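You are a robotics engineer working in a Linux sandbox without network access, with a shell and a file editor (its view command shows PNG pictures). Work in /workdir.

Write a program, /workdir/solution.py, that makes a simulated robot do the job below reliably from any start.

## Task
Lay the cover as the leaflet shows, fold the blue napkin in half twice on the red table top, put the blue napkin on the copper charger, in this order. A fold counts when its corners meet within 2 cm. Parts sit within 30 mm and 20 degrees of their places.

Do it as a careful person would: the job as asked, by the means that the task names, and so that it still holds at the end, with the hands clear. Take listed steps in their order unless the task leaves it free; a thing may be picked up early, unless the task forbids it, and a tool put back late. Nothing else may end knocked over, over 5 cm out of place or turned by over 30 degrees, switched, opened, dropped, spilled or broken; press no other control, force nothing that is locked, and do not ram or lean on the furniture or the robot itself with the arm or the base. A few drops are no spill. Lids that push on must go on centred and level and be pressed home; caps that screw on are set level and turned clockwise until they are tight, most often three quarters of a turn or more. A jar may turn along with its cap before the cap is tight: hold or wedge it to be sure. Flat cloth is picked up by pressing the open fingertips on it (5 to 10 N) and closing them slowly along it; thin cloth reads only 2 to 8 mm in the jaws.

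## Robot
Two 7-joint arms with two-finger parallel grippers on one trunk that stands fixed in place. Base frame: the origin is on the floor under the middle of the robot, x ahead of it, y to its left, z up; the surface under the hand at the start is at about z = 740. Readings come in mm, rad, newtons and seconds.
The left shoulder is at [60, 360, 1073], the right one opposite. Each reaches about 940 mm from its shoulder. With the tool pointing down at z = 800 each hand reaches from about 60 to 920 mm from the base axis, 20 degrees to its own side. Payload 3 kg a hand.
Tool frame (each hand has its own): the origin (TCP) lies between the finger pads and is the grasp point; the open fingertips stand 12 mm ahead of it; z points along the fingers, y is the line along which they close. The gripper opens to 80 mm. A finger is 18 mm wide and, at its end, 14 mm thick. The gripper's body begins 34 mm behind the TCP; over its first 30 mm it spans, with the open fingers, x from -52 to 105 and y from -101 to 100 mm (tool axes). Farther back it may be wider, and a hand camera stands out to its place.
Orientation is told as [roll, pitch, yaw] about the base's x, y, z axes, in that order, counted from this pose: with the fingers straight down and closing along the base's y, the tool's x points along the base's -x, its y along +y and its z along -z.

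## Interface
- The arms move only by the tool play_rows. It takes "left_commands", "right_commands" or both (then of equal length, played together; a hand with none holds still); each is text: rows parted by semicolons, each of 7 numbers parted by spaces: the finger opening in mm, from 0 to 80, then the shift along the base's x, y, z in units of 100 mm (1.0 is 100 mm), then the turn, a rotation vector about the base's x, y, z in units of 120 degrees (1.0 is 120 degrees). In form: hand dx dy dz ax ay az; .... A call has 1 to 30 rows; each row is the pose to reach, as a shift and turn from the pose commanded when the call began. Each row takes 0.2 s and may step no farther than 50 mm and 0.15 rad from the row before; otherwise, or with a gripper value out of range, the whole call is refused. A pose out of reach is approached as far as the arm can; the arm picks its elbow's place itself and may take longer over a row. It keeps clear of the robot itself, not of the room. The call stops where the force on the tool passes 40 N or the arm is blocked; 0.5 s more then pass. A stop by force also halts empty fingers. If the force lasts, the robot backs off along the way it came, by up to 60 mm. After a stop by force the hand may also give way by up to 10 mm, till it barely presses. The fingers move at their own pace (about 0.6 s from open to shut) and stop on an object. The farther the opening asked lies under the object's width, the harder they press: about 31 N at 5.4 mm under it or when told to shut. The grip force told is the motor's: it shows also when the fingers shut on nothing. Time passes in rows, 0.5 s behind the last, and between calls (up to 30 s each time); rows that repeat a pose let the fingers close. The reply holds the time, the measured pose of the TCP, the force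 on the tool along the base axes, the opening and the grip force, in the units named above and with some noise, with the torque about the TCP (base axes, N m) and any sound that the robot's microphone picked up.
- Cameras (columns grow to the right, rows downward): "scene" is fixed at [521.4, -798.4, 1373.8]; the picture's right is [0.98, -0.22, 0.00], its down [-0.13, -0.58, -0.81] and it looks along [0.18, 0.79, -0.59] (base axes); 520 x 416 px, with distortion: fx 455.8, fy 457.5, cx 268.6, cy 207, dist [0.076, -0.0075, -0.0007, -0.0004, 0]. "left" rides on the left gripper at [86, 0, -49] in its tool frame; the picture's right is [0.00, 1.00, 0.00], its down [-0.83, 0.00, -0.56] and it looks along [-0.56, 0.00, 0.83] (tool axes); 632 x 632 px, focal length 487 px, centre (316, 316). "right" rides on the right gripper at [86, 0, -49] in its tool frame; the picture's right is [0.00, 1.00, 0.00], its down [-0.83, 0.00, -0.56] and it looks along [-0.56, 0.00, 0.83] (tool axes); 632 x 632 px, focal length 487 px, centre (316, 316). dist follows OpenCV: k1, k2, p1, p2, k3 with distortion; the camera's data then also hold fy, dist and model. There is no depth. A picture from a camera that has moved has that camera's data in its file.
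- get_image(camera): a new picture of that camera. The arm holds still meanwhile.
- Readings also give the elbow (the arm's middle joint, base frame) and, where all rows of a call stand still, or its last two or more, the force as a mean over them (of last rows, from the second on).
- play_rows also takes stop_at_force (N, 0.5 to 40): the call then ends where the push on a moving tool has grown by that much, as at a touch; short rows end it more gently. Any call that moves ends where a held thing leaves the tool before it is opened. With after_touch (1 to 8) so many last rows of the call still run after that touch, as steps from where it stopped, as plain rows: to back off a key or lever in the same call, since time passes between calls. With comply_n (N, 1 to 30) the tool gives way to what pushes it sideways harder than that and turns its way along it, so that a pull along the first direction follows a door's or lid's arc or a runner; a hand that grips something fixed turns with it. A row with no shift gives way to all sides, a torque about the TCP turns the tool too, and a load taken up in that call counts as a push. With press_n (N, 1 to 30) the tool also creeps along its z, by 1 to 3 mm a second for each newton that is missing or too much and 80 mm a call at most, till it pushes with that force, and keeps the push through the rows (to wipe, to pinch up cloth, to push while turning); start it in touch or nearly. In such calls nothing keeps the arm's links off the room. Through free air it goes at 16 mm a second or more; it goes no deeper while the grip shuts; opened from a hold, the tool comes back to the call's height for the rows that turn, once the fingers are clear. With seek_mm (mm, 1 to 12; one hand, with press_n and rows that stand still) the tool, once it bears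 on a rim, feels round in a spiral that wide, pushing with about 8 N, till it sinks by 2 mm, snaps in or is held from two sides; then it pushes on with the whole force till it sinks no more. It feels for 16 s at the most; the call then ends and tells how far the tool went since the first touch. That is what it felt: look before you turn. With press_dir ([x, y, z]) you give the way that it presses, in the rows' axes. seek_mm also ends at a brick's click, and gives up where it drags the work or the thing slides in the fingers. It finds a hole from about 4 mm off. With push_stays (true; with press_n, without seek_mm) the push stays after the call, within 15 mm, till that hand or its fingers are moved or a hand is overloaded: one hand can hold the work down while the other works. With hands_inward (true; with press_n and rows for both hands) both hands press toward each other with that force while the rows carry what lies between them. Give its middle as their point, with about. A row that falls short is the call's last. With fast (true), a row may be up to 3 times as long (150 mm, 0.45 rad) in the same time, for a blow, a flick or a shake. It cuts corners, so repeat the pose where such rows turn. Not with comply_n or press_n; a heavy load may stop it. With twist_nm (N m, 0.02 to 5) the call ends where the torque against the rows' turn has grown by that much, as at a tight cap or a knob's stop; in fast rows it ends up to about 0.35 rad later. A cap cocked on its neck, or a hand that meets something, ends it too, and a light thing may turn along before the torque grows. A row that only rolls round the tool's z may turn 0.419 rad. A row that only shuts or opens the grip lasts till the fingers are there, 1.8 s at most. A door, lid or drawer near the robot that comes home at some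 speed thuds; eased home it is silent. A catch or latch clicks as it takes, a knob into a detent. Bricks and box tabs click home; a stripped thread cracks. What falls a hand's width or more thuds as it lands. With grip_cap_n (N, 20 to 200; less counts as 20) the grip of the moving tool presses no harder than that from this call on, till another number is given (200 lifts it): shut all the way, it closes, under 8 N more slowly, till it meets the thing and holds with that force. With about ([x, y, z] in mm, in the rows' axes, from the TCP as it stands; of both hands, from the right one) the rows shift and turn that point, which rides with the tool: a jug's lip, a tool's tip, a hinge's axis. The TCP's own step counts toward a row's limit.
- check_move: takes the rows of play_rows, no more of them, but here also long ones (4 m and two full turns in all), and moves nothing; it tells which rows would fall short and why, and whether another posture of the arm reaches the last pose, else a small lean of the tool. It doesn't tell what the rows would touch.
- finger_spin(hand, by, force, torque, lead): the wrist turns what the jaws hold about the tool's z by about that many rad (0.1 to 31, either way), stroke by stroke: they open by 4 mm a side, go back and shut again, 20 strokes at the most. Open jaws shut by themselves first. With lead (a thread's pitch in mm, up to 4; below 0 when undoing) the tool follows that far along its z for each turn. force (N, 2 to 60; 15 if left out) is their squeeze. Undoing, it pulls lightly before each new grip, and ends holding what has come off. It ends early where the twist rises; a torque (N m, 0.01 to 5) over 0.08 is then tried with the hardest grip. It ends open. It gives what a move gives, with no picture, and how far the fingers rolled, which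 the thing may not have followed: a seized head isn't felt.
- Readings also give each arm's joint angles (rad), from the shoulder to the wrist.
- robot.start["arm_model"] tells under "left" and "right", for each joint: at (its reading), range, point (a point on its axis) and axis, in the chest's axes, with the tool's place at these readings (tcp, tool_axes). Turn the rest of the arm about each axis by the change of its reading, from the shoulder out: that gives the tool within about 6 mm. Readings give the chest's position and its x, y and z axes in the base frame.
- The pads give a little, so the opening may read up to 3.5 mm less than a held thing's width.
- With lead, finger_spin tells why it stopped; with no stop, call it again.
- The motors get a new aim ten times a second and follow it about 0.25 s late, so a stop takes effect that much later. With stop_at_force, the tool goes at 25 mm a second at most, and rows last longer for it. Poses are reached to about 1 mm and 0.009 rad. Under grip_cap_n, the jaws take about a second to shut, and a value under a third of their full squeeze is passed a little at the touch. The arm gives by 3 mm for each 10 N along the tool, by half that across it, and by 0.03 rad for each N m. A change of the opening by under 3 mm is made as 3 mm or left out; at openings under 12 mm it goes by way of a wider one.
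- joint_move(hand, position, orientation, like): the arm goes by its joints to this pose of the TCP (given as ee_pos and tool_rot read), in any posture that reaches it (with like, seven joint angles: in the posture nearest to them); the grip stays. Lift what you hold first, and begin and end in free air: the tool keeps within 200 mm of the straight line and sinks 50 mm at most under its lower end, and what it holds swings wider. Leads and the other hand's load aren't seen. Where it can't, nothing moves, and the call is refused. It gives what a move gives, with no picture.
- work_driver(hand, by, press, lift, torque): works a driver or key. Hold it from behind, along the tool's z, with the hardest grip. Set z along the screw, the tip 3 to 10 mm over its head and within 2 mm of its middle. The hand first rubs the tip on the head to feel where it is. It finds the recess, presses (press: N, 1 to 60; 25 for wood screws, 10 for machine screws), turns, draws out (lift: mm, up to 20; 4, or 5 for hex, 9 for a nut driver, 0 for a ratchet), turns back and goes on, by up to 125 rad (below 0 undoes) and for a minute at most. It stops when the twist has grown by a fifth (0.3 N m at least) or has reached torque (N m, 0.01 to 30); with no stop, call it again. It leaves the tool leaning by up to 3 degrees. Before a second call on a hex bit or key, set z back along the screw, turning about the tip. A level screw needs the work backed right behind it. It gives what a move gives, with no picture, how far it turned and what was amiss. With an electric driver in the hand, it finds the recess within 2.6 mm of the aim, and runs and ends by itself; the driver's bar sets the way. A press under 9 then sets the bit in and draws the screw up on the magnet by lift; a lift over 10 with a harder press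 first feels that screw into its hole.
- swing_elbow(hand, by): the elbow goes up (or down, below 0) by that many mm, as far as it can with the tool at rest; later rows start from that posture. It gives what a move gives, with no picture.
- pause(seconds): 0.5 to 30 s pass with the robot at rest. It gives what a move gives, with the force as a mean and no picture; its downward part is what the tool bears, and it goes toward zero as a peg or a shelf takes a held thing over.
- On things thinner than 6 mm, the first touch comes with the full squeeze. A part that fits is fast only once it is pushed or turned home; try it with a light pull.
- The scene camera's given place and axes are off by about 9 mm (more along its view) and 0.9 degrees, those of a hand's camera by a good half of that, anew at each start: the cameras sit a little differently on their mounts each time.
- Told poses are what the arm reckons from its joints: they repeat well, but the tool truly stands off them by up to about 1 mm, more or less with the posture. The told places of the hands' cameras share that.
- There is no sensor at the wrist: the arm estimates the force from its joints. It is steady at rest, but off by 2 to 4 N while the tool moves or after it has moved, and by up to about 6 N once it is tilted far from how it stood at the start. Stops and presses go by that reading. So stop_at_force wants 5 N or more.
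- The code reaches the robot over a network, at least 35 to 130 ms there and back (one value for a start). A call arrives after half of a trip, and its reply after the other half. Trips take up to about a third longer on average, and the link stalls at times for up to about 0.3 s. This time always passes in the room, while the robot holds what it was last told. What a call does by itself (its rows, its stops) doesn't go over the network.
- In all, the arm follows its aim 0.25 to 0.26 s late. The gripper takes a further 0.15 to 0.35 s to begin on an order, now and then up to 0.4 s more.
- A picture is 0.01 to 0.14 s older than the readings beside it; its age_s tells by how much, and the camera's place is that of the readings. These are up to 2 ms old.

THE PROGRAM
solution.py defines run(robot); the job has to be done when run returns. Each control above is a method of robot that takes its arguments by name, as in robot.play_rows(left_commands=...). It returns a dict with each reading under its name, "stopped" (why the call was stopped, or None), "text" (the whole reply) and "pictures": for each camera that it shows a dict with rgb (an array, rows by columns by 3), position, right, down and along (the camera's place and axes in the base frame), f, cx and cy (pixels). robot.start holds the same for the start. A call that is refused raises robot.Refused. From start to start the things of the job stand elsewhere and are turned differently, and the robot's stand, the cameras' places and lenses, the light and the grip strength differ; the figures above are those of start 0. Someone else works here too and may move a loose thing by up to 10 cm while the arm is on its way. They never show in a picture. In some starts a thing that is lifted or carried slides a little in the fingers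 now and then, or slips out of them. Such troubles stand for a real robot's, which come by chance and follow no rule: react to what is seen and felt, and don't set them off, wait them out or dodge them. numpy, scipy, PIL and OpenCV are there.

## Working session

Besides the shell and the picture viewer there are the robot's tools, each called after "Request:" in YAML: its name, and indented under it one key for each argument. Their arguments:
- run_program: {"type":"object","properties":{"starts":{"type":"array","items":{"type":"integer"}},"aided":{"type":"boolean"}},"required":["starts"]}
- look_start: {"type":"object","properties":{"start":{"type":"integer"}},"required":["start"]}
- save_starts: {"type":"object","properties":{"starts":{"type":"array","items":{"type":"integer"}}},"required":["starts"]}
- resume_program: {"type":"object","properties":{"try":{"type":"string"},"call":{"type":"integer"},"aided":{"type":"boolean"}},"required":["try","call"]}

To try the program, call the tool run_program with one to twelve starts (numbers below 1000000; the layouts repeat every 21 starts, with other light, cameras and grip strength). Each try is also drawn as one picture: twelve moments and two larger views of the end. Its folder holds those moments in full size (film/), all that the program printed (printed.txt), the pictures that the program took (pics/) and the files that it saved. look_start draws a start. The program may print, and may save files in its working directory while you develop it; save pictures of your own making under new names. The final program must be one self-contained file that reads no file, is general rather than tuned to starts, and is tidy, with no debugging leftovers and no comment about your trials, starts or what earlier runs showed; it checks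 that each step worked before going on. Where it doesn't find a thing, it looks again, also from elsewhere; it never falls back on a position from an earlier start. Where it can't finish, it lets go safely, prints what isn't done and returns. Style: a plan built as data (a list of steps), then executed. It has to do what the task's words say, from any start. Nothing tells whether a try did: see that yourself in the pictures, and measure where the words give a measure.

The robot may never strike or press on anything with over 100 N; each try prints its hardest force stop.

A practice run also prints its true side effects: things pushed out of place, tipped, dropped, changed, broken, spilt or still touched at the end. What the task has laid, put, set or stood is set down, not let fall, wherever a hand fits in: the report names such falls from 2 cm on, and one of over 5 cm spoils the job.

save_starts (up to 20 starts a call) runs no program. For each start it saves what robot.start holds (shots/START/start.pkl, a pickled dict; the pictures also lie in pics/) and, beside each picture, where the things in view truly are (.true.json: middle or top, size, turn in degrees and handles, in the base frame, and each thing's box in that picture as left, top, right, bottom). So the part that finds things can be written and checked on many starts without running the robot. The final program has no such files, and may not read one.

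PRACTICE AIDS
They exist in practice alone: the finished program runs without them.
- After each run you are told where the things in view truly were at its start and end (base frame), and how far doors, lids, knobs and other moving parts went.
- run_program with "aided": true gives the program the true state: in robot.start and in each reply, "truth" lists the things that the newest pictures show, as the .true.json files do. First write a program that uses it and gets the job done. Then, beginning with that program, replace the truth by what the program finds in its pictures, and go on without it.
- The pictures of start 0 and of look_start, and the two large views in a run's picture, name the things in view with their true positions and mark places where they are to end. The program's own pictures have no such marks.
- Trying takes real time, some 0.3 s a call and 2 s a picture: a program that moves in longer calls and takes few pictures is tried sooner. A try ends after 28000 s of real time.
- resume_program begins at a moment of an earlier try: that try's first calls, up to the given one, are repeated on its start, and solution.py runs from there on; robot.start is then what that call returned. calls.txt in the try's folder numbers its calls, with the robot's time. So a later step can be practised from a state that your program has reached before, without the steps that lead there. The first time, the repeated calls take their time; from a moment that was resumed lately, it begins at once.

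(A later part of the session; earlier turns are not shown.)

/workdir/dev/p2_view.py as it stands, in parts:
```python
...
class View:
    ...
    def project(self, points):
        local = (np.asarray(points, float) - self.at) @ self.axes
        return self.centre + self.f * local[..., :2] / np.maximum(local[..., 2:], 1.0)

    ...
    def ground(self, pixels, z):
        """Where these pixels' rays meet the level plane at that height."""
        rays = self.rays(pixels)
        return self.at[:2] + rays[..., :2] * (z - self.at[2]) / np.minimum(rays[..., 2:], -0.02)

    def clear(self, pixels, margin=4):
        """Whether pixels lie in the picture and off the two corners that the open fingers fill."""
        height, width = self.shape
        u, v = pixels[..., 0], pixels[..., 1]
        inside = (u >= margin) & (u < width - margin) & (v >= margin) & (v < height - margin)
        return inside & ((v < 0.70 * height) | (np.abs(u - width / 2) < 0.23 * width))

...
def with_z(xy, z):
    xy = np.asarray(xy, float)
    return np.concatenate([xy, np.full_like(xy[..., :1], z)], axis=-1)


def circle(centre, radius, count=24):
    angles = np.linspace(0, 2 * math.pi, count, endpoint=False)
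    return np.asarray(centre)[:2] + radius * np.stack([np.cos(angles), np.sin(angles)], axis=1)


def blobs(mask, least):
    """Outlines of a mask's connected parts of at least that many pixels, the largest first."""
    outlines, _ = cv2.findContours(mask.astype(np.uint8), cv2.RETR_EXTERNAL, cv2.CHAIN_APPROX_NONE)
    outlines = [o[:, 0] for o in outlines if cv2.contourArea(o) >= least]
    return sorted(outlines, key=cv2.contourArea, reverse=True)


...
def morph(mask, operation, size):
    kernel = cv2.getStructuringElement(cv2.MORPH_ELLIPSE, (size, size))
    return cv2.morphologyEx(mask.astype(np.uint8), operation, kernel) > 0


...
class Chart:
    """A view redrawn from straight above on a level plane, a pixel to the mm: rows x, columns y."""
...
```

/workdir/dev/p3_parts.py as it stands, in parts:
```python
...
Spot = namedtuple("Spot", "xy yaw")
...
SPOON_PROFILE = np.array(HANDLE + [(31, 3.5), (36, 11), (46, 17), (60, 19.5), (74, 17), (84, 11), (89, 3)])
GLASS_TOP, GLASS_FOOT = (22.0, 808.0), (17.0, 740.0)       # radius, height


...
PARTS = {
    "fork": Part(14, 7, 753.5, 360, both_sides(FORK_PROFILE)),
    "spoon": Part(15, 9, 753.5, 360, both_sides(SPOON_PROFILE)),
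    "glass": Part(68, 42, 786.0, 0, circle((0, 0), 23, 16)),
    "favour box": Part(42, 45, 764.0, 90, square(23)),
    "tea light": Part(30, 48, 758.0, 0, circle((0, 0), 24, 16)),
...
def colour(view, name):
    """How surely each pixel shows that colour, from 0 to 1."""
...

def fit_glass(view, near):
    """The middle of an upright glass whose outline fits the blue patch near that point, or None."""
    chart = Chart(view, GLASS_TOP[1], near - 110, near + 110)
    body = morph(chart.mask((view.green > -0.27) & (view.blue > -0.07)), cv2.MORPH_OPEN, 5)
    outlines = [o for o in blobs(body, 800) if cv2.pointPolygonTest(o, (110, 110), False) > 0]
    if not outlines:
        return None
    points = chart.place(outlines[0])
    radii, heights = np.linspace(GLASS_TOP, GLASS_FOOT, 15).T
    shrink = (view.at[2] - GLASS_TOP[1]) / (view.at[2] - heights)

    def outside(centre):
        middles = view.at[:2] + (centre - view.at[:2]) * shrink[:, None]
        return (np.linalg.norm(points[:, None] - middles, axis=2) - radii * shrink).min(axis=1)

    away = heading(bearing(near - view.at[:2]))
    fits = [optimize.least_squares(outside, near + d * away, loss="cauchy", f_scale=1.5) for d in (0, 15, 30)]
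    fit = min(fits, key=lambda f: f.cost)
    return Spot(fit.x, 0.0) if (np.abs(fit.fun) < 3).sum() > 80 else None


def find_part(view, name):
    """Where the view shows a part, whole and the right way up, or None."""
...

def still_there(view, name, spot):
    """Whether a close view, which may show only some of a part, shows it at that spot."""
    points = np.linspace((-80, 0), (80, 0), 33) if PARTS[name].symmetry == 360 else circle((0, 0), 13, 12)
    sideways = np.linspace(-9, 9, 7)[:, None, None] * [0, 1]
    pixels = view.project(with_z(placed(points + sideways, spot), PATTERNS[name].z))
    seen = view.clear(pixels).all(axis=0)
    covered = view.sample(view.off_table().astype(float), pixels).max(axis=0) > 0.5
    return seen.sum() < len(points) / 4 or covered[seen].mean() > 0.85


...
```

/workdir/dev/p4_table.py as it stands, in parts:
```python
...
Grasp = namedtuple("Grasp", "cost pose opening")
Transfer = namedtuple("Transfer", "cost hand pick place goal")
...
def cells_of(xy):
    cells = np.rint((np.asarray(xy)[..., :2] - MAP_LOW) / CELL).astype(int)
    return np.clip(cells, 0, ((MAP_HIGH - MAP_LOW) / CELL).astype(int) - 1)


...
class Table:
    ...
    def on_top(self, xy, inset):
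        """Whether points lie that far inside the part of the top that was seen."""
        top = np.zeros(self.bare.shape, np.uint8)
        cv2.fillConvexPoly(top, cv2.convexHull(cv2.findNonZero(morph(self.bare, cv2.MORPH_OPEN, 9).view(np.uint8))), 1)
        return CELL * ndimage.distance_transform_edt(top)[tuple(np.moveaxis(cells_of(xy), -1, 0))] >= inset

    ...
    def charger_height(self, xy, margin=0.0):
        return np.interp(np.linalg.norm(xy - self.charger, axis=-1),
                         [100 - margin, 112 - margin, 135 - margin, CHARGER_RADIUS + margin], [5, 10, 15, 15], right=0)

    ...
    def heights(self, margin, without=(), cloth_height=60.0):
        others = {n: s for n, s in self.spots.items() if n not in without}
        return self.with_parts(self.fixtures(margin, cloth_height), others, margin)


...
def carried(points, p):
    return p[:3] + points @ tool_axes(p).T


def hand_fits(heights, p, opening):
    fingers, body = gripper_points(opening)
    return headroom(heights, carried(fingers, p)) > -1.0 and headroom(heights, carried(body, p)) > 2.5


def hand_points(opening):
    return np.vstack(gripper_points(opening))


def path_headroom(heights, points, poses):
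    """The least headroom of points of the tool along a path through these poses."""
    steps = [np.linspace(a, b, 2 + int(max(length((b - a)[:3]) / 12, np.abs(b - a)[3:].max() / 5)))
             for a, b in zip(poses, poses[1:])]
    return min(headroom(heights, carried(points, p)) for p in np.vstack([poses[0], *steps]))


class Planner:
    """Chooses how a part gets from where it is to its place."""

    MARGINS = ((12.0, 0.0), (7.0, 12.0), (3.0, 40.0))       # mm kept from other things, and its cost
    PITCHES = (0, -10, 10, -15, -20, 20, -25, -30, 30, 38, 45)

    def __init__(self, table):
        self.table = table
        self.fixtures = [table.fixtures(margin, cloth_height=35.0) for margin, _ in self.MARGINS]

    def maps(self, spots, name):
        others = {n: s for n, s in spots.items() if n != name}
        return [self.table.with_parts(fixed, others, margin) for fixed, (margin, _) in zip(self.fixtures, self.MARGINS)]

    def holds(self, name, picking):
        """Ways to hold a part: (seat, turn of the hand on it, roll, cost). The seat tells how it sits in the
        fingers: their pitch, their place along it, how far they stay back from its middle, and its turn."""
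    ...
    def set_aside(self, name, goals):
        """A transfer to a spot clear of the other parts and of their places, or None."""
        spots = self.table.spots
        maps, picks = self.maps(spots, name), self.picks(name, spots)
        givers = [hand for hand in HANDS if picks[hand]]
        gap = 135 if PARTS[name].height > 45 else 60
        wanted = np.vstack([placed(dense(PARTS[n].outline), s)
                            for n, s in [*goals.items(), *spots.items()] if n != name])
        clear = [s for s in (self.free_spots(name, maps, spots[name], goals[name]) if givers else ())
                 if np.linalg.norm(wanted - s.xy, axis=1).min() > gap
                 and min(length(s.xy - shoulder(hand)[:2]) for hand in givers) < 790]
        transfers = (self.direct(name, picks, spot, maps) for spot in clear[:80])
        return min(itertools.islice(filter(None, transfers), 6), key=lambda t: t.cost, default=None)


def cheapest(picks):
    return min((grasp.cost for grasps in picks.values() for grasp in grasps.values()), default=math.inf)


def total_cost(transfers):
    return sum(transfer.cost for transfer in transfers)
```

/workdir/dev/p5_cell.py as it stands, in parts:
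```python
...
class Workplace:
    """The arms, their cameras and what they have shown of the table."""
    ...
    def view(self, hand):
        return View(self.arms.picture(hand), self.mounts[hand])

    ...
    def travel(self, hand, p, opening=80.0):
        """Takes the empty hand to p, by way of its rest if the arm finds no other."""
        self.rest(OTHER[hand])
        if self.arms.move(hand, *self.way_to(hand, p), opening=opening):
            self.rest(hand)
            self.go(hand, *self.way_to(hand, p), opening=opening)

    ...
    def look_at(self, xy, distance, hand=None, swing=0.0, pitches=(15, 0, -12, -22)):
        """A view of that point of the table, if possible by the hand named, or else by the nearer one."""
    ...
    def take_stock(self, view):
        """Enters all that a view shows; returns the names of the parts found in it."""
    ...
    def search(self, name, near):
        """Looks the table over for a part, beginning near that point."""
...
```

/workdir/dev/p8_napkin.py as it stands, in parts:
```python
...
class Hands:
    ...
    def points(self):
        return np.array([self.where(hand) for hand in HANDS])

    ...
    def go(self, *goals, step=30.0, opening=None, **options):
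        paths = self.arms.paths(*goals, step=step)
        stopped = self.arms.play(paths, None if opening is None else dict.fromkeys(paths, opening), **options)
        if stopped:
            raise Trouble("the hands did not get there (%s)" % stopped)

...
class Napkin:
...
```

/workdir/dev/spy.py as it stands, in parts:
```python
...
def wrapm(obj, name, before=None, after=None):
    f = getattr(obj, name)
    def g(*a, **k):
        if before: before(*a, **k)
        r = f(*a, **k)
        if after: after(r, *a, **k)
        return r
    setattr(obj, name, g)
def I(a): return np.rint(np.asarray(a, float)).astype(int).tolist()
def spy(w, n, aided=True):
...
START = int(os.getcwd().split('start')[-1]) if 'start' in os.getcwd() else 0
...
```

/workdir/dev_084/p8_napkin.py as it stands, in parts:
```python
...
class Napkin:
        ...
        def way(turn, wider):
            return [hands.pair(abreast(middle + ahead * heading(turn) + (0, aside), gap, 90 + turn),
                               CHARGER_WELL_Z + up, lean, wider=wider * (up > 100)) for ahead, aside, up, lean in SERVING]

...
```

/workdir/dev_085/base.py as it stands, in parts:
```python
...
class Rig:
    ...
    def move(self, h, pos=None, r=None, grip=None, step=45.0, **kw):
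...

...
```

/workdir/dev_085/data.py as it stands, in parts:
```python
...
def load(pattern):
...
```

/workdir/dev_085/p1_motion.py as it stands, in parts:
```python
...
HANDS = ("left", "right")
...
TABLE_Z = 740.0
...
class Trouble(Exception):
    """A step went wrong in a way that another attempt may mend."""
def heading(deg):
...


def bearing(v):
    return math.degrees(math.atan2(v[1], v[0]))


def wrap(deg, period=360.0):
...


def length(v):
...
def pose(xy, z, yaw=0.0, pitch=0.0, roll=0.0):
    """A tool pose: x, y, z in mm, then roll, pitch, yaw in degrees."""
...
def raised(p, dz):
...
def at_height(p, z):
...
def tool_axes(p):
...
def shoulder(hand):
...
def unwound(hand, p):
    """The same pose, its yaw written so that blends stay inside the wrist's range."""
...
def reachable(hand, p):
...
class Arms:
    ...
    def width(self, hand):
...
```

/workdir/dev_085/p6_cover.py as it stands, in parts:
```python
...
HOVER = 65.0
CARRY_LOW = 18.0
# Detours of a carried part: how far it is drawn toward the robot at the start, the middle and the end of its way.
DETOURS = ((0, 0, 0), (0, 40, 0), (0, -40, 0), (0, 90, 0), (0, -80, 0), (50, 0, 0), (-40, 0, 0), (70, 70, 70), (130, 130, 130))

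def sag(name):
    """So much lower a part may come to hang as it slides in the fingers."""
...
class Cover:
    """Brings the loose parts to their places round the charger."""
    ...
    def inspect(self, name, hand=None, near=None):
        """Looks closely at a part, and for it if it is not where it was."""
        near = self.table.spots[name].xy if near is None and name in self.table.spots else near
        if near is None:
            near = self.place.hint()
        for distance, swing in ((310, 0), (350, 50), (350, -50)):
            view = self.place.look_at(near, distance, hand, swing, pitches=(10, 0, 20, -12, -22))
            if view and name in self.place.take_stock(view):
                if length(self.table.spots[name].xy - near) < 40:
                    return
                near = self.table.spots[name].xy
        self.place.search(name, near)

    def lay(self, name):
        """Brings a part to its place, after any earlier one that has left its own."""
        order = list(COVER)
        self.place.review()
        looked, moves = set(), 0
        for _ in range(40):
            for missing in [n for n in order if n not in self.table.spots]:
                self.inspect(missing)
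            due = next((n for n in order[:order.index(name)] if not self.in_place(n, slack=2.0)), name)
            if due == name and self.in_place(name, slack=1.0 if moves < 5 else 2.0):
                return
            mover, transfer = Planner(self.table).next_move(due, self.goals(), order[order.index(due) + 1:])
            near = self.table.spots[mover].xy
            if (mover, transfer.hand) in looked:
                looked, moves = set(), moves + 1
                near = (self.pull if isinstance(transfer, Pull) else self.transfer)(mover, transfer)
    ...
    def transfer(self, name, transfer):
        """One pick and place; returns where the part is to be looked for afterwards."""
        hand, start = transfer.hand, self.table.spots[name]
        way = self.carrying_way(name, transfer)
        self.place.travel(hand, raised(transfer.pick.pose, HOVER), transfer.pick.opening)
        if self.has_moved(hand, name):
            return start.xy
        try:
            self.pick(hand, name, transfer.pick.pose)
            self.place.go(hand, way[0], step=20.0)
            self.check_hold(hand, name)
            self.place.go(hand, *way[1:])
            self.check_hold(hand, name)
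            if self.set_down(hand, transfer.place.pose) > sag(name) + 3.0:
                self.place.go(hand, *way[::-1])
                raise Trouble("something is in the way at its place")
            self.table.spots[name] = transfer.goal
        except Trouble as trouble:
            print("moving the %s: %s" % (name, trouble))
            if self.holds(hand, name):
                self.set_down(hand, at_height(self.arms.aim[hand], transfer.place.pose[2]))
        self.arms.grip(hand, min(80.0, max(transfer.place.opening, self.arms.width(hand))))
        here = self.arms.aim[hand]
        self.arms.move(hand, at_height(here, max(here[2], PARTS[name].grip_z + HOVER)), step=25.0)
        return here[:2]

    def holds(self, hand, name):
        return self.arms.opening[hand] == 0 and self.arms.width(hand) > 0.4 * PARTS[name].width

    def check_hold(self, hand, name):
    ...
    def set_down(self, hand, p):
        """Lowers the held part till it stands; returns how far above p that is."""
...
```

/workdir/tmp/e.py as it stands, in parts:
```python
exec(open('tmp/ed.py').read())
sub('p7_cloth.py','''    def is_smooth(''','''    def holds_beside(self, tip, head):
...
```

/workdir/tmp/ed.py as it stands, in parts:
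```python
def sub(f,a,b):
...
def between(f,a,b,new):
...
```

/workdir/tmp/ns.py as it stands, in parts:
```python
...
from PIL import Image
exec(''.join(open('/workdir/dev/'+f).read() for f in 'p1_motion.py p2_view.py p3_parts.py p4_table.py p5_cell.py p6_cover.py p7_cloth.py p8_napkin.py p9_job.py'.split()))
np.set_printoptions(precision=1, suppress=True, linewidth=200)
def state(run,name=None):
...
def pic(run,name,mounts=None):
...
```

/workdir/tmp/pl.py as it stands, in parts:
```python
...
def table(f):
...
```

```bash
cd /workdir; ls runs/087_start6202/pics/*.png | awk -F/ '{print $4}' | tr '\n' ' ' | cut -c1-1600; echo; ls runs/085_start5011/pics/*.png | awk -F/ '{print $4}' | tr '\n' ' ' | cut -c1-900; cat dev/mont.py; cat runs/087_start6202/pics/000_scene.true.json 2>/dev/null | head -50; ls runs/087_start6202/pics | grep -c true; python3 -c "
import json;d=json.load(open('/workdir/shots/0/pics/000_scene.true.json')) if False else None"; ls shots | head -5; ls shots/1001 shots/1001/pics
```

```text
000_left.png 000_right.png 000_scene.png 001_right.png 004_right.png 006_right.png 009_right.png 011_right.png 013_right.png 016_right.png 020_left.png 022_left.png 024_left.png 027_left.png 029_left.png 031_left.png 034_left.png 036_left.png 040_right.png 043_right.png 045_right.png 049_left.png 053_right.png 057_left.png 060_left.png 073_left.png 077_right.png 081_left.png 084_left.png 098_right.png 100_right.png 104_left.png 106_left.png 117_left.png 121_right.png 123_right.png 134_right.png 136_right.png 138_right.png 141_right.png 143_right.png 145_right.png 148_right.png 161_right.png 163_right.png 166_left.png 169_left.png 179_left.png 182_right.png 186_left.png 188_left.png 198_left.png 201_right.png 203_right.png 212_right.png 214_right.png 217_right.png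 219_right.png 221_right.png 223_right.png 227_left.png 229_left.png 233_right.png 235_right.png 245_right.png 249_left.png 250_scene.png 252_left.png 259_left.png 268_right.png 294_scene.png 297_scene.png 303_left.png 304_scene.png 307_right.png 309_right.png 312_left.png 313_scene.png 321_scene.png 323_left.png 324_right.png 325_scene.png 339_scene.png 342_left.png 343_right.png 344_scene.png 346_scene.png 352_left.png 353_scene.png 354_scene.png 356_left.png 357_scene.png 361_left.png 362_right.png 363_scene.png 371_left.png 372_right.png 373_scene.png 376_left.png 377_right.png 378_scene.png 380_scene.png 387_left.png 388_scene.png 389_scene.png 391_left.png 392_scene.png 403_left.png 404_scene.png 415_left.png 416_scene.png 417_scene.png 421_right.png 424_left.png 425_scene.png 433_left.png 434_right.png 435_sc

000_left.png 000_right.png 000_scene.png 001_right.png 004_right.png 007_right.png 009_right.png 011_right.png 014_right.png 016_right.png 020_left.png 022_left.png 024_left.png 027_left.png 029_left.png 032_left.png 034_left.png 038_right.png 041_right.png 043_right.png 047_left.png 051_right.png 055_left.png 058_left.png 071_left.png 075_right.png 079_left.png 082_left.png 093_left.png 097_right.png 099_right.png 111_right.png 113_right.png 116_right.png 118_right.png 126_right.png 128_right.png 131_right.png 134_left.png 137_left.png 140_right.png 143_right.png 145_right.png 147_right.png 151_left.png 153_left.png 155_left.png 157_left.png 160_left.png 162_left.png 165_right.png 169_left.png 172_right.png 174_right.png 178_left.png 180_left.png 182_left.png 186_right.png 188_right.png 190_right.png 193_left.png 195_left.png 198_left.png 201_right.png 203_right.png 205_right.png 207_ri
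import sys,glob,cv2,numpy as np
# usage: mont.py out cols size files...
out,cols,size=sys.argv[1],int(sys.argv[2]),int(sys.argv[3])
fs=[]
for a in sys.argv[4:]: fs+=sorted(glob.glob(a))
ims=[]
for f in fs:
    im=cv2.imread(f); s=size/max(im.shape[:2]); im=cv2.resize(im,None,fx=s,fy=s,interpolation=cv2.INTER_AREA if s<1 else cv2.INTER_CUBIC)
    cv2.putText(im,f.split('/')[-1][:-4] if len(set(x.split('/')[1] for x in fs))==1 else f.split('/')[1]+' '+f.split('/')[-1][:-4],(4,16),0,0.5,(0,255,0),1); ims.append(im)
H=max(i.shape[0] for i in ims); W=max(i.shape[1] for i in ims)
ims=[cv2.copyMakeBorder(i,0,H-i.shape[0],0,W-i.shape[1],0) for i in ims]
while len(ims)%cols: ims.append(np.zeros_like(ims[0]))
cv2.imwrite(out,np.vstack([np.hstack(ims[r:r+cols]) for r in range(0,len(ims),cols)]))
0
0
1
10
1001
1002
shots/1001:
pics
start.pkl

shots/1001/pics:
000_left.json
000_left.png
000_left.true.json
000_right.json
000_right.png
000_right.true.json
000_scene.json
000_scene.png
000_scene.true.json
```

```bash
cd /workdir; python3 dev/mont.py tmp/a.png 4 480 runs/087_start6202/pics/{203_right,214_right,217_right,221_right,223_right,227_left,233_right,245_right}.png runs/087_start6200/pics/{066_right,069_right}.png runs/085_start5011/pics/{113_right,118_right}.png; cat shots/1001/pics/000_scene.true.json | python3 -c "
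import json,sys
d=json.load(sys.stdin)
for t in (d if isinstance(d,list) else d.get('things',d)): print(str(t)[:330])"
```

```text
{'name': 'dessert fork', 'centre': [823.0, 237.0, 746.0], 'size': [180.0, 22.0, 13.0], 'yaw': -71.0, 'tilt': 0, 'foot_top_z': [740.0, 753.0], 'box': [132, 297, 158, 401]}
{'name': 'dessert spoon', 'centre': [727.0, 195.0, 747.0], 'size': [180.0, 39.0, 14.0], 'yaw': -85.0, 'tilt': 0, 'foot_top_z': [739.0, 754.0], 'box': [185, 294, 228, 394]}
{'name': 'blue shot glass', 'centre': [734.0, 9.0, 774.0], 'size': [45.0, 43.0, 68.0], 'yaw': -78.0, 'tilt': 0, 'foot_top_z': [740.0, 808.0], 'box': [229, 227, 253, 264]}
{'name': 'pink favour box', 'centre': [896.0, -381.0, 761.0], 'size': [45.0, 45.0, 42.0], 'yaw': -64.0, 'tilt': 0, 'foot_top_z': [740.0, 782.0], 'box': [230, 96, 250, 122]}
{'name': 'gold tea light', 'centre': [732.0, -69.0, 755.0], 'size': [48.0, 48.0, 30.0], 'yaw': -70.0, 'tilt': 0, 'foot_top_z': [740.0, 770.0], 'box': [245, 209, 269, 235]}
{'name': 'blue napkin', 'centre': [588.0, 120.0, 758.0], 'corners': [[638.0, 4.0, 741.0], [681.0, 176.0, 744.0], [500.0, 175.0, 748.0], [491.0, 55.0, 744.0]], 'top_z': 796.0, 'own_corners': [[619.0, 204.0, 742.0], [673.0, 74.0, 741.0], [638.0, 4.0, 741.0], [505.0, 128.0, 741.0]], 'lies_open': 0.29, 'box': [234, 268, 367, 374]}
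{'name': 'red table top', 'top': [810.0, -100.0, 740.0], 'size': [1280.0, 700.0], 'yaw': -90.0}
{'name': 'cover charger', 'top': [650.0, -270.0, 745.0], 'size': [210.0, 210.0], 'yaw': -90.0}
{'name': 'copper charger', 'centre': [650.0, -270.0, 747.0], 'size': [302.0, 302.0, 15.0], 'yaw': -90.0, 'tilt': 0, 'foot_top_z': [740.0, 755.0], 'box': [256, 120, 343, 218]}
```

View /workdir/tmp/a.png

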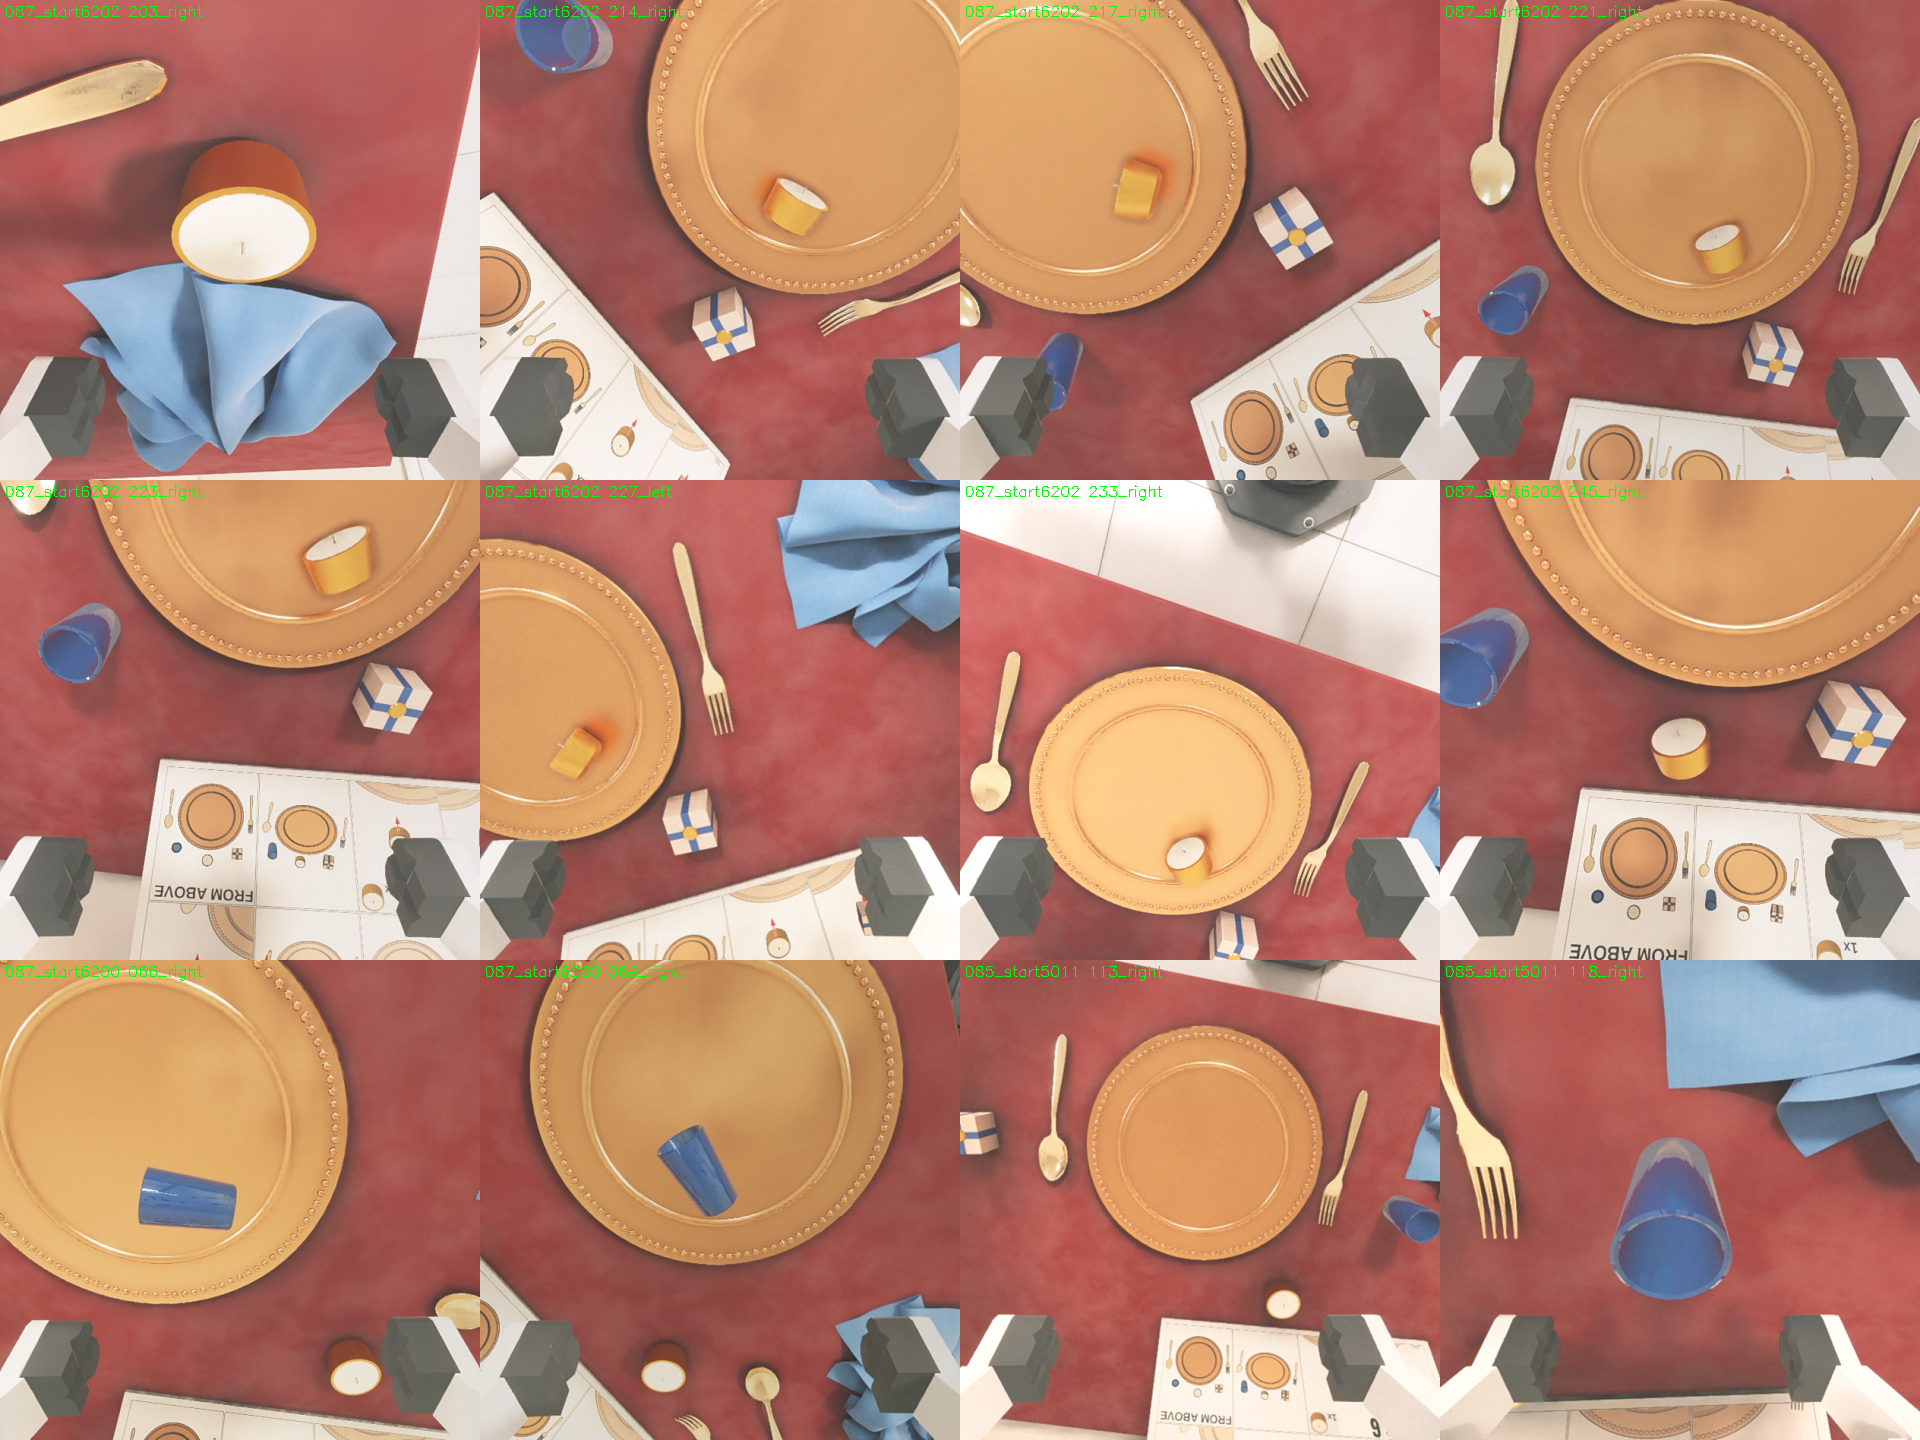

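```bash
cd /workdir; cp -r dev dev_088; python3 - <<'E'
exec(open('tmp/ed.py').read())
sub('p3_parts.py','''def fit_glass(view, near):
    """The middle of an upright glass whose outline fits the blue patch near that point, or None."""
    chart = Chart(view, GLASS_TOP[1], near - 110, near + 110)
    body = morph(chart.mask((view.green > -0.27) & (view.blue > -0.07)), cv2.MORPH_OPEN, 5)
''','''def glass_mask(view):
    return (view.green > -0.27) & (view.blue > -0.07)


def fit_glass(view, near):
    """The middle of an upright glass whose outline fits the blue patch near that point, or None."""
    chart = Chart(view, GLASS_TOP[1], near - 110, near + 110)
    body = morph(chart.mask(glass_mask(view)), cv2.MORPH_OPEN, 5)
''')
sub('p3_parts.py','''def still_there(view, name, spot):''','''def on_its_side(name, spot, floor, rings):
    """Points on rings round the axis of a fallen part, whose foot is at the spot and whose top points along its yaw."""
    (foot, _), (top, height) = ROUND[name]
    along, across = with_z(heading(spot.yaw), (top - foot) / height), with_z(heading(spot.yaw + 90), 0.0)
    rims = [up * along + circle((0, 0), radius) @ [across, np.cross(along, across)] for radius, up in rings]
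    return with_z(spot.xy, floor + foot) + np.vstack(rims)


def fit_fallen(view, name, table):
    """(misfit, spot) for each patch of the view that may be this part on its side: the whole glass, or the wax
    of the tea light. A patch is measured by how far it reaches in each direction."""
    mask, rings = (glass_mask(view), ROUND[name]) if name == "glass" else (colour(view, "white") > 0.5, [WAX])
    directions, taken = circle((0, 0), 1.0).T, table.heights(12.0, without=(name,)) > 20
    for outline in blobs(morph(mask, cv2.MORPH_OPEN, 5), 200):
        xy = view.ground(outline.mean(axis=0), TABLE_Z + 24)
        if not view.clear(outline).all() or taken[tuple(cells_of(xy))] or not table.on_top(xy, 10):
            continue
        floor, scale = TABLE_Z + table.charger_height(xy), length(with_z(xy, TABLE_Z) - view.at) / view.f

        def misfit(x):
            pixels = view.project(on_its_side(name, Spot(x[:2], x[2]), floor, rings))
            return scale * ((pixels @ directions).max(axis=0) - (outline @ directions).max(axis=0) - 0.5)

        for yaw in range(0, 360, 60):
            fit = optimize.least_squares(misfit, [*(xy - 30 * heading(yaw)), yaw])
            if name == "glass" or (view.at[:2] - xy) @ heading(fit.x[2]) > 60:
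                yield float(np.std(fit.fun) + abs(fit.fun.mean()) / 2), Spot(fit.x[:2], fit.x[2])


def still_there(view, name, spot):''')
sub('p3_parts.py','''GLASS_TOP, GLASS_FOOT = (22.0, 808.0), (17.0, 740.0)       # radius, height
''','''# The round parts' foot and top, and the tea light's wax: radius and height.
ROUND = {"glass": ((17.0, 0.0), (22.0, 68.0)), "tea light": ((24.0, 0.0), (24.0, 30.0))}
WAX = (22.0, 29.5)
''')
sub('p3_parts.py','''    chart = Chart(view, GLASS_TOP[1], near - 110, near + 110)
''','''    chart = Chart(view, TABLE_Z + PARTS["glass"].height, near - 110, near + 110)
''')
sub('p3_parts.py','''    radii, heights = np.linspace(GLASS_TOP, GLASS_FOOT, 15).T
    shrink = (view.at[2] - GLASS_TOP[1]) / (view.at[2] - heights)
''','''    radii, heights = np.linspace(*ROUND["glass"], 15).T
    shrink = (view.at[2] - chart.z) / (view.at[2] - TABLE_Z - heights)
''')
E
cat > tmp/t5.py <<'E'
exec(open('/workdir/tmp/ns.py').read())
import time
for run,st,name,pics in [('087_start6202','s_148.pkl','tea light','212_right 214_right 217_right 219_right 221_right 223_right 227_left 229_left 233_right 245_right 182_right 186_left 198_left'),('087_start6200','s_117.pkl','glass','066_right 069_right 071_right 074_right 076_right 080_left 084_right 054_right 051_right')]:
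    t,m=state(run,st)
    for n in pics.split():
        v=pic(run,n,m); t0=time.time()
        f=sorted(fit_fallen(v,name,t),key=lambda f:f[0]); 
        u=[]
        for a,s in f:
            if not any(length(s.xy-b.xy)<5 for _,b in u): u.append((a,s))
        print(n,'up',find_part(v,name),[(round(a,1),np.rint([*s.xy,wrap(s.yaw)]).astype(int).tolist()) for a,s in u[:3]],'%.1fs'%(time.time()-t0))
E
python3 tmp/t5.py
```

```text
212_right up None [(7.3, [660, 130, -88])] 0.1s
214_right up None [] 0.1s
217_right up None [] 0.1s
219_right up None [(0.9, [714, -21, -141]), (3.7, [662, 129, -103])] 0.1s
221_right up None [(0.9, [714, -21, -141]), (4.2, [663, 128, -101]), (11.4, [683, -280, 105])] 0.2s
223_right up None [(1.1, [715, -21, -142])] 0.1s
227_left up None [] 0.1s
229_left up None [] 0.0s
233_right up Spot(xy=array([691.2, -39.8]), yaw=0.0) [(0.8, [714, -22, -142]), (2.0, [700, -264, 155]), (6.2, [640, -282, 94])] 0.2s
245_right up Spot(xy=array([842., -72.]), yaw=0.0) [(0.8, [872, -60, -156])] 0.1s
182_right up Spot(xy=array([730., 201.]), yaw=0.0) [(3.0, [747, 229, -120]), (4.0, [662, 131, -103]), (10.8, [683, -283, 103])] 0.2s
186_left up Spot(xy=array([733. , 201.1]), yaw=0.0) [(3.2, [665, 93, 100]), (6.4, [764, 197, 171])] 0.1s
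198_left up Spot(xy=array([531.1, 161. ]), yaw=0.0) [(6.4, [561, 153, 165])] 0.1s
066_right up None [(0.8, [685, -96, -87]), (3.3, [691, -167, 96]), (11.1, [724, -135, 176])] 0.1s
069_right up None [(0.7, [684, -95, -87]), (2.8, [688, -167, 93]), (11.1, [721, -134, 176])] 0.1s
071_right up None [(0.8, [685, -98, -87]), (2.5, [691, -170, 98]), (11.1, [723, -132, -177])] 0.1s
074_right up None [(0.8, [685, -96, -87]), (3.3, [690, -167, 95]), (10.8, [723, -134, 176])] 0.1s
076_right up None [(0.9, [685, -96, -87]), (3.1, [691, -168, 98]), (11.1, [723, -134, 176])] 0.1s
080_left up None [(0.8, [684, -97, -87]), (2.6, [688, -170, 93]), (12.1, [722, -131, -175])] 0.1s
084_right up None [(1.0, [684, -96, -88]), (3.8, [693, -167, 102]), (11.8, [723, -133, 179])] 0.1s
054_right up Spot(xy=array([734.2,  32. ]), yaw=0.0) [(4.9, [715, 23, 22]), (4.9, [713, 28, 13]), (5.4, [782, 54, -153])] 0.1s
051_right up Spot(xy=array([734.9,  29.8]), yaw=0.0) [(3.7, [720, 14, 49]), (4.1, [766, 72, -127]), (11.5, [761, 9, 117])] 0.1s
```

```bash
cd /workdir; python3 - <<'E'
exec(open('tmp/ed.py').read())
sub('p4_table.py','''        return min(itertools.islice(filter(None, transfers), 6), key=lambda t: t.cost, default=None)
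''','''        return min(itertools.islice(filter(None, transfers), 6), key=lambda t: t.cost, default=None)

    def rightings(self, name, fallen):
        """Transfers that take a fallen round part by its flanks and stand it on the nearest spot that has room.
        The hand tilts one way for the pick and the other way for the place, and points away from the shoulder."""
        part, heights = PARTS[name], self.maps(self.table.spots, name)[2]
        floor = TABLE_Z + self.table.charger_height(fallen.xy + part.height / 2 * heading(fallen.yaw))
        grip = on_its_side(name, fallen, floor, [(0.0, part.grip_z - TABLE_Z)])[0]
        opening, hands = part.width + 24, sorted(HANDS, key=lambda hand: length(grip[:2] - shoulder(hand)[:2]))
        spots = [xy for xy in self.table.points[::8, ::8].reshape(-1, 2) if length(xy - grip[:2]) < 200
                 and np.ptp(heights[tuple(cells_of(circle(xy, 45)).T)]) == 0 and heights[tuple(cells_of(xy))] <= 5]
        spots = sorted(np.array(spots)[self.table.on_top(spots, 70)], key=lambda xy: length(xy - grip[:2]))
        for (first, last), hand in itertools.product(self.TIPPINGS[name], hands):
            pick = unwound(hand, pose(grip[:2], grip[2] + 2, fallen.yaw + 180 * (last > 0), first))
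            if not (reachable(hand, pick) and hand_fits(heights, pick, opening)):
                continue
            load = (on_its_side(name, fallen, floor, ROUND[name]) - pick[:3]) @ tool_axes(pick)
            for xy, swing in itertools.product(spots, (0, -30, 30)):
                yaw = bearing(xy - shoulder(hand)[:2]) + 180 * (last > 0) + swing
                place = unwound(hand, pose(xy, 0.0, yaw, last))
                place[2] = TABLE_Z + self.table.charger_height(xy) - carried(load, place)[:, 2].min()
                if reachable(hand, place) and hand_fits(heights, place, opening):
                    yield Transfer(0.0, hand, Grasp(0.0, pick, opening), Grasp(0.0, place, opening), Spot(xy, 0.0))
                    break
''')
sub('p4_table.py','''    PITCHES = (0, -10, 10, -15, -20, 20, -25, -30, 30, 38, 45)
''','''    PITCHES = (0, -10, 10, -15, -20, 20, -25, -30, 30, 38, 45)
    # The hand's pitch as it takes a fallen part and as it stands it up. The part rocks upright by what is missing.
    TIPPINGS = {"glass": ((44, -40), (38, -40), (-20, 62), (-12, 66), (30, -42)),
                "tea light": ((45, -25), (-20, 50), (36, -25), (-12, 50))}
''')
sub('p6_cover.py','''                near = self.table.spots[name].xy
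        self.place.search(name, near)
''','''                near = self.table.spots[name].xy
        if not (name in ROUND and self.stand_up(name, near)):
            self.place.search(name, near)

    def stand_up(self, name, near):
        """Looks at a round part from all sides, and stands it up if it has fallen over; returns whether it stands.
        One view does not tell: from a slant, the tea light looks the same either way."""
        for _ in range(4):
            views = [view for swing in (0, 80, -80, 180) for view in [self.place.look_at(near, 380, swing=swing)] if view]
            upright = [self.table.spots[name].xy for view in views if name in self.place.take_stock(view)]
            if any(length(a - b) < 6 for a, b in itertools.combinations(upright, 2)):
                return True
            self.table.spots.pop(name, None)
            fits = [fit for view in views for fit in fit_fallen(view, name, self.table) if fit[0] < 1.7]
            if not fits:
                break
            transfer = next(Planner(self.table).rightings(name, min(fits, key=lambda fit: fit[0])[1]), None)
            if transfer is None:
                raise Trouble("the %s lies on its side where no hand can stand it up" % name)
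            ends = [transfer.pick.pose, transfer.place.pose]
            room = path_headroom(self.table.heights(10.0), hand_points(80.0), ends)
            self.place.travel(transfer.hand, raised(ends[0], HOVER), transfer.pick.opening)
            self.carry(name, transfer, [raised(p, max(35.0, PARTS[name].height / 2 + 10 - room)) for p in ends])
            near = self.arms.aim[transfer.hand][:2]
        return False
''')
between('p6_cover.py','''        try:
            self.pick(hand, name, transfer.pick.pose)''','''    def holds(self, hand, name):''','''        placed_well, end = self.carry(name, transfer, way), self.arms.aim[hand][:2]
        if not placed_well and name in ROUND and self.stand_up(name, end):
            return self.table.spots[name].xy
        return end

    def carry(self, name, transfer, way):
        """Takes the part under the hand along that way and sets it down; returns whether all went well."""
        hand, went_well = transfer.hand, False
        try:
            self.pick(hand, name, transfer.pick.pose)
            self.place.go(hand, way[0], step=20.0)
            self.check_hold(hand, name)
            self.place.go(hand, *way[1:], step=CARRY_STEP if PARTS[name].height > 20 else 45.0)
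            self.check_hold(hand, name)
            if self.set_down(hand, transfer.place.pose) > sag(name) + 3.0:
                self.place.go(hand, *way[::-1])
                raise Trouble("something is in the way at its place")
            self.table.spots[name], went_well = transfer.goal, True
        except Trouble as trouble:
            print("moving the %s: %s" % (name, trouble))
            if self.holds(hand, name):
                self.set_down(hand, at_height(self.arms.aim[hand], transfer.place.pose[2]))
        self.arms.grip(hand, min(80.0, max(transfer.place.opening, self.arms.width(hand))))
        here = self.arms.aim[hand]
        self.arms.move(hand, at_height(here, max(here[2], PARTS[name].grip_z + HOVER)), step=25.0)
        return went_well

''')
sub('p6_cover.py','''CARRY_LOW = 18.0
''','''CARRY_LOW = 18.0
CARRY_STEP = 11.0       # mm a row for parts that would topple if they slipped out at speed
''')
E
grep -n "^== \|^ *[0-9]* tea\|^ *[0-9]* glass" runs/087_start6202/log.txt | head -12; sed -n 150,185p runs/087_start6202/calls.txt | cut -c1-110; sed -n 38,60p runs/087_start6200/calls.txt | cut -c1-110; ls runs/087_start6202/*.pkl
```

```text
1:== 0 look the table over  call 0 T 0
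2:== 1 lay the fork  call 41 T 58
4:== 2 lay the spoon  call 59 T 96
6:== 3 lay the glass  call 79 T 148
7:  160 glass left c56 [843, 228, 0]->[590, 160, 0] lift [18, 68, 68, 68, 18]
8:  187 glass right c40 [588, 163, 0]->[798, -211, 0] lift [53, 53, 53, 50, 43, 51, 53, 53]
9:== 4 lay the favour box  call 109 T 210
15:== 5 lay the tea light  call 148 T 299
16:  316 tea light left c42 [733, 201, 0]->[530, 160, 0] lift [18, 18, 18, 46, 46]
17:  344 tea light right c86 [529, 163, 0]->[844, -71, 0] lift [42, 42, 43, 43, 43, 43, 43]
20:  397 tea light right c86 [691, -40, 0]->[844, -71, 0] lift [44, 43, 43, 14]
21:== 6 spread the napkin  call 208 T 417
150 306.9 s play_rows
151 307.0 s get_image
152 312.4 s play_rows
153 315.6 s play_rows
154 315.8 s get_image
155 320.7 s play_rows
156 320.8 s get_image
157 324.1 s play_rows
158 325.9 s play_rows
159 326.7 s play_rows
160 330.1 s play_rows
161 331.8 s play_rows
162 333.1 s play_rows
163 334.3 s play_rows
164 337.3 s play_rows
165 337.4 s get_image
166 341.0 s play_rows
167 344.5 s play_rows
168 344.6 s get_image
169 348.7 s play_rows
170 348.8 s get_image
171 352.1 s play_rows
172 353.8 s play_rows
173 355.1 s play_rows
174 358.8 s play_rows
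175 360.2 s play_rows
176 361.2 s play_rows
177 363.6 s play_rows
178 363.8 s get_image
179 366.4 s play_rows
180 366.5 s get_image
181 370.7 s play_rows
182 370.8 s get_image
183 373.9 s play_rows
184 374.0 s get_image
185 376.1 s play_rows
38 56.8 s play_rows
39 56.9 s get_image
40 60.1 s play_rows
41 62.6 s play_rows
42 62.8 s get_image
43 67.0 s play_rows
44 67.2 s get_image
45 71.2 s play_rows
46 71.3 s get_image
47 74.6 s play_rows
48 76.5 s play_rows
49 77.5 s play_rows
50 79.8 s play_rows
51 81.1 s play_rows
52 82.0 s play_rows
53 83.8 s play_rows
54 84.0 s get_image
55 86.8 s play_rows
56 86.9 s get_image
57 91.2 s play_rows
58 91.3 s get_image
59 94.5 s play_rows
60 94.7 s get_image
runs/087_start6202/s_0.pkl
runs/087_start6202/s_109.pkl
runs/087_start6202/s_148.pkl
runs/087_start6202/s_208.pkl
runs/087_start6202/s_264.pkl
runs/087_start6202/s_269.pkl
runs/087_start6202/s_314.pkl
runs/087_start6202/s_349.pkl
runs/087_start6202/s_377.pkl
runs/087_start6202/s_41.pkl
runs/087_start6202/s_410.pkl
runs/087_start6202/s_446.pkl
runs/087_start6202/s_450.pkl
runs/087_start6202/s_59.pkl
runs/087_start6202/s_79.pkl
```

```bash
cd /workdir; cat > dev/e23.py <<'E'


def run(robot):
    name, st, near = {6202: ('tea light', '087_start6202/s_148', (774, -20)), 6200: ('glass', '087_start6200/s_39', (688, -89))}[START]
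    w = Workplace(robot); c, n = Cover(w), Napkin(w)
    load(w, n, '/workdir/runs/%s.pkl' % st); spy(w, n, False)
    wrapm(c, 'carry', before=lambda nm, t, way: print('  carry', t.hand, I(t.pick.pose), I(t.place.pose), I(way[0][2] - t.pick.pose[2])), after=lambda r, *a: print('   ->', r, 'T', I(w.arms.reply['clock'])))
    def truth():
        for cam in ('scene', 'right', 'left'):
            for t in robot.get_image(camera=cam).get('truth', []):
                if name in t['name']: return t['centre'], t['tilt']
    rng = np.random.default_rng(START)
    near = np.array(near, float)
    for k in range(6):
        print(k, 'before', truth())
        try: ok = c.stand_up(name, near)
        except Trouble as e: ok = False; print('TROUBLE', e)
        print(k, 'after', ok, truth(), flush=True)
        if not ok: break
        xy = w.table.spots[name].xy
        hand = min(HANDS, key=lambda h: length(xy - shoulder(h)[:2]))
        H = w.table.heights(8.0, without=(name,))
        for _ in range(3000):
            p = unwound(hand, pose(xy, PARTS[name].grip_z + 3 + w.table.charger_height(xy), rng.uniform(0, 360), -38 if name == 'glass' else -25))
            to = w.table.charger + (rng.uniform(-60, 60, 2) if k % 2 else np.array([rng.uniform(-90, 130), rng.uniform(-330, 330)]))
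            q = unwound(hand, pose(to, 766 + w.table.charger_height(to), rng.uniform(0, 360), 44))
            if (k % 2 or H[tuple(cells_of(circle(to, 45)).T)].max() == 0) and all(reachable(hand, x) and reachable(hand, raised(x, 70)) and hand_fits(H, x, 72.0) for x in (p, q)): break
        else:
            print('no topple'); break
        w.travel(hand, raised(p, 65), 72.0)
        Cover.carry(c, name, Transfer(0, hand, Grasp(0, p, 72.0), Grasp(0, q, 72.0), Spot(to, 0)), [raised(p, 70), raised(q, 70)])
        near = to + rng.uniform(-50, 50, 2)
E
./mk2.sh p9_job.py spy.py full.py e23.py
```

```text
2323 ../solution.py
```

Request:
resume_program:
  try: "087_start6200"
  call: 53
  aided: true

```text
start 6200: the program ran to its end; ended at 154 s after 30 calls; force stops 0; side effects: none; picture: runs/089_start6200/film.png
truly, at the start (base frame, mm): dessert fork middle [852.0, 237.0, 746.0], turned -87.0 degrees; dessert spoon middle [757.0, 200.0, 747.0], turned -102.0 degrees; blue shot glass middle [735.0, 31.0, 774.0], turned -129.0 degrees; pink favour box middle [850.0, -357.0, 761.0], turned -91.0 degrees; gold tea light middle [828.0, 59.0, 755.0], turned -71.0 degrees; blue napkin middle [588.0, 220.0, 758.0], its own corners [[619.0, 304.0, 742.0], [673.0, 174.0, 741.0], [638.0, 104.0, 741.0], [505.0, 228.0, 741.0]], 29% lying open; red table top top [810.0, 0.0, 740.0], turned -90.0 degrees; cover charger top [650.0, -170.0, 745.0], turned -90.0 degrees; copper charger middle [650.0, -170.0, 747.0], turned -90.0 degrees
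truly, at the end (base frame, mm): dessert fork middle [852.0, 237.0, 746.0], turned -87.0 degrees; dessert spoon middle [757.0, 200.0, 747.0], turned -102.0 degrees; blue shot glass middle [677.0, -143.0, 779.0], turned 5.0 degrees; pink favour box middle [850.0, -357.0, 761.0], turned -91.0 degrees; gold tea light middle [828.0, 59.0, 755.0], turned -71.0 degrees; blue napkin middle [588.0, 220.0, 758.0], its own corners [[619.0, 304.0, 742.0], [673.0, 174.0, 741.0], [638.0, 104.0, 741.0], [505.0, 228.0, 741.0]], 29% lying open; red table top top [810.0, 0.0, 740.0], turned -90.0 degrees; cover charger top [650.0, -170.0, 745.0], turned -90.0 degrees; copper charger middle [650.0, -170.0, 747.0], turned -90.0 degrees; leaflet middle [1017.0, 56.0, 873.0], turned -87.0 degrees
0 before ([685.0, -130.0, 765.0], 87)
  carry right [684, -144, 767, 0, -20, 93] [690, -140, 792, 0, 62, 199] 37
   -> True T 126
0 after False ([677.0, -143.0, 779.0], 0)
```

Request:
resume_program:
  try: "087_start6202"
  call: 177
  aided: true

```text
start 6202: the program ran to its end; ended at 953 s after 230 calls; force stops 0; side effects: none; picture: runs/090_start6202/film.png
truly, at the start (base frame, mm): dessert fork middle [856.0, 373.0, 746.0], turned -95.0 degrees; dessert spoon middle [741.0, 402.0, 747.0], turned -103.0 degrees; blue shot glass middle [840.0, 228.0, 774.0], turned -97.0 degrees; pink favour box middle [871.0, -311.0, 761.0], turned -49.0 degrees; gold tea light middle [731.0, 201.0, 755.0], turned -123.0 degrees; blue napkin middle [588.0, 320.0, 758.0], its own corners [[619.0, 404.0, 742.0], [673.0, 274.0, 741.0], [638.0, 204.0, 741.0], [505.0, 328.0, 741.0]], 29% lying open; red table top top [810.0, 100.0, 740.0], turned -90.0 degrees; cover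 charger top [650.0, -70.0, 745.0], turned -90.0 degrees; copper charger middle [650.0, -70.0, 747.0], turned -90.0 degrees
truly, at the end (base frame, mm): dessert fork middle [630.0, 113.0, 746.0], turned 0.0 degrees; dessert spoon middle [630.0, -260.0, 747.0], turned 0.0 degrees; blue shot glass middle [797.0, -212.0, 774.0], turned -173.0 degrees; pink favour box middle [805.0, 57.0, 761.0], turned -90.0 degrees; gold tea light middle [672.0, -23.0, 768.0], turned 42.0 degrees; blue napkin middle [588.0, 320.0, 758.0], its own corners [[619.0, 405.0, 742.0], [673.0, 274.0, 741.0], [638.0, 204.0, 741.0], [505.0, 328.0, 741.0]], 29% lying open; red table top top [810.0, 100.0, 740.0], turned -90.0 degrees; cover charger top [650.0, -70.0, 745.0], turned -90.0 degrees; copper charger middle [650.0, -70.0, 747.0], turned -90.0 degrees; leaflet middle [1011.0, 73.0, 873.0], turned -84.0 degrees
0 before ([703.0, -30.0, 768.0], 86)
  carry right [700, -32, 771, 0, 45, 219] [690, -40, 771, 0, -25, 27] 35
   -> True T 411
0 after True ([696.0, -37.0, 760.0], 0)
1 before ([617.0, -359.0, 763.0], 86)
  carry right [614, -358, 766, 0, 45, 171] [610, -360, 766, 0, -25, 0] 35
   -> True T 513
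1 after True ([611.0, -359.0, 755.0], 0)
2 before ([679.0, -118.0, 768.0], 86)
  carry right [676, -116, 771, 0, 45, 152] [670, -100, 771, 0, -25, 23] 35
   -> True T 605
2 after True ([669.0, -102.0, 760.0], 0)
3 before ([757.0, -398.0, 763.0], 86)
  carry right [753, -396, 766, 0, 45, 159] [750, -400, 766, 0, -25, -3] 35
   -> True T 702
3 after True ([747.0, -403.0, 755.0], 0)
4 before ([636.0, -127.0, 768.0], 86)
  carry right [632, -127, 771, 0, 45, 194] [650, -120, 771, 0, -25, -8] 35
   -> True T 804
4 after True ([651.0, -122.0, 760.0], 0)
5 before ([618.0, -354.0, 763.0], 86)
  carry right [617, -356, 766, 0, 45, -98] [610, -360, 766, 0, -25, 0] 35
   -> True T 904
5 after True ([615.0, -359.0, 755.0], 0)
```

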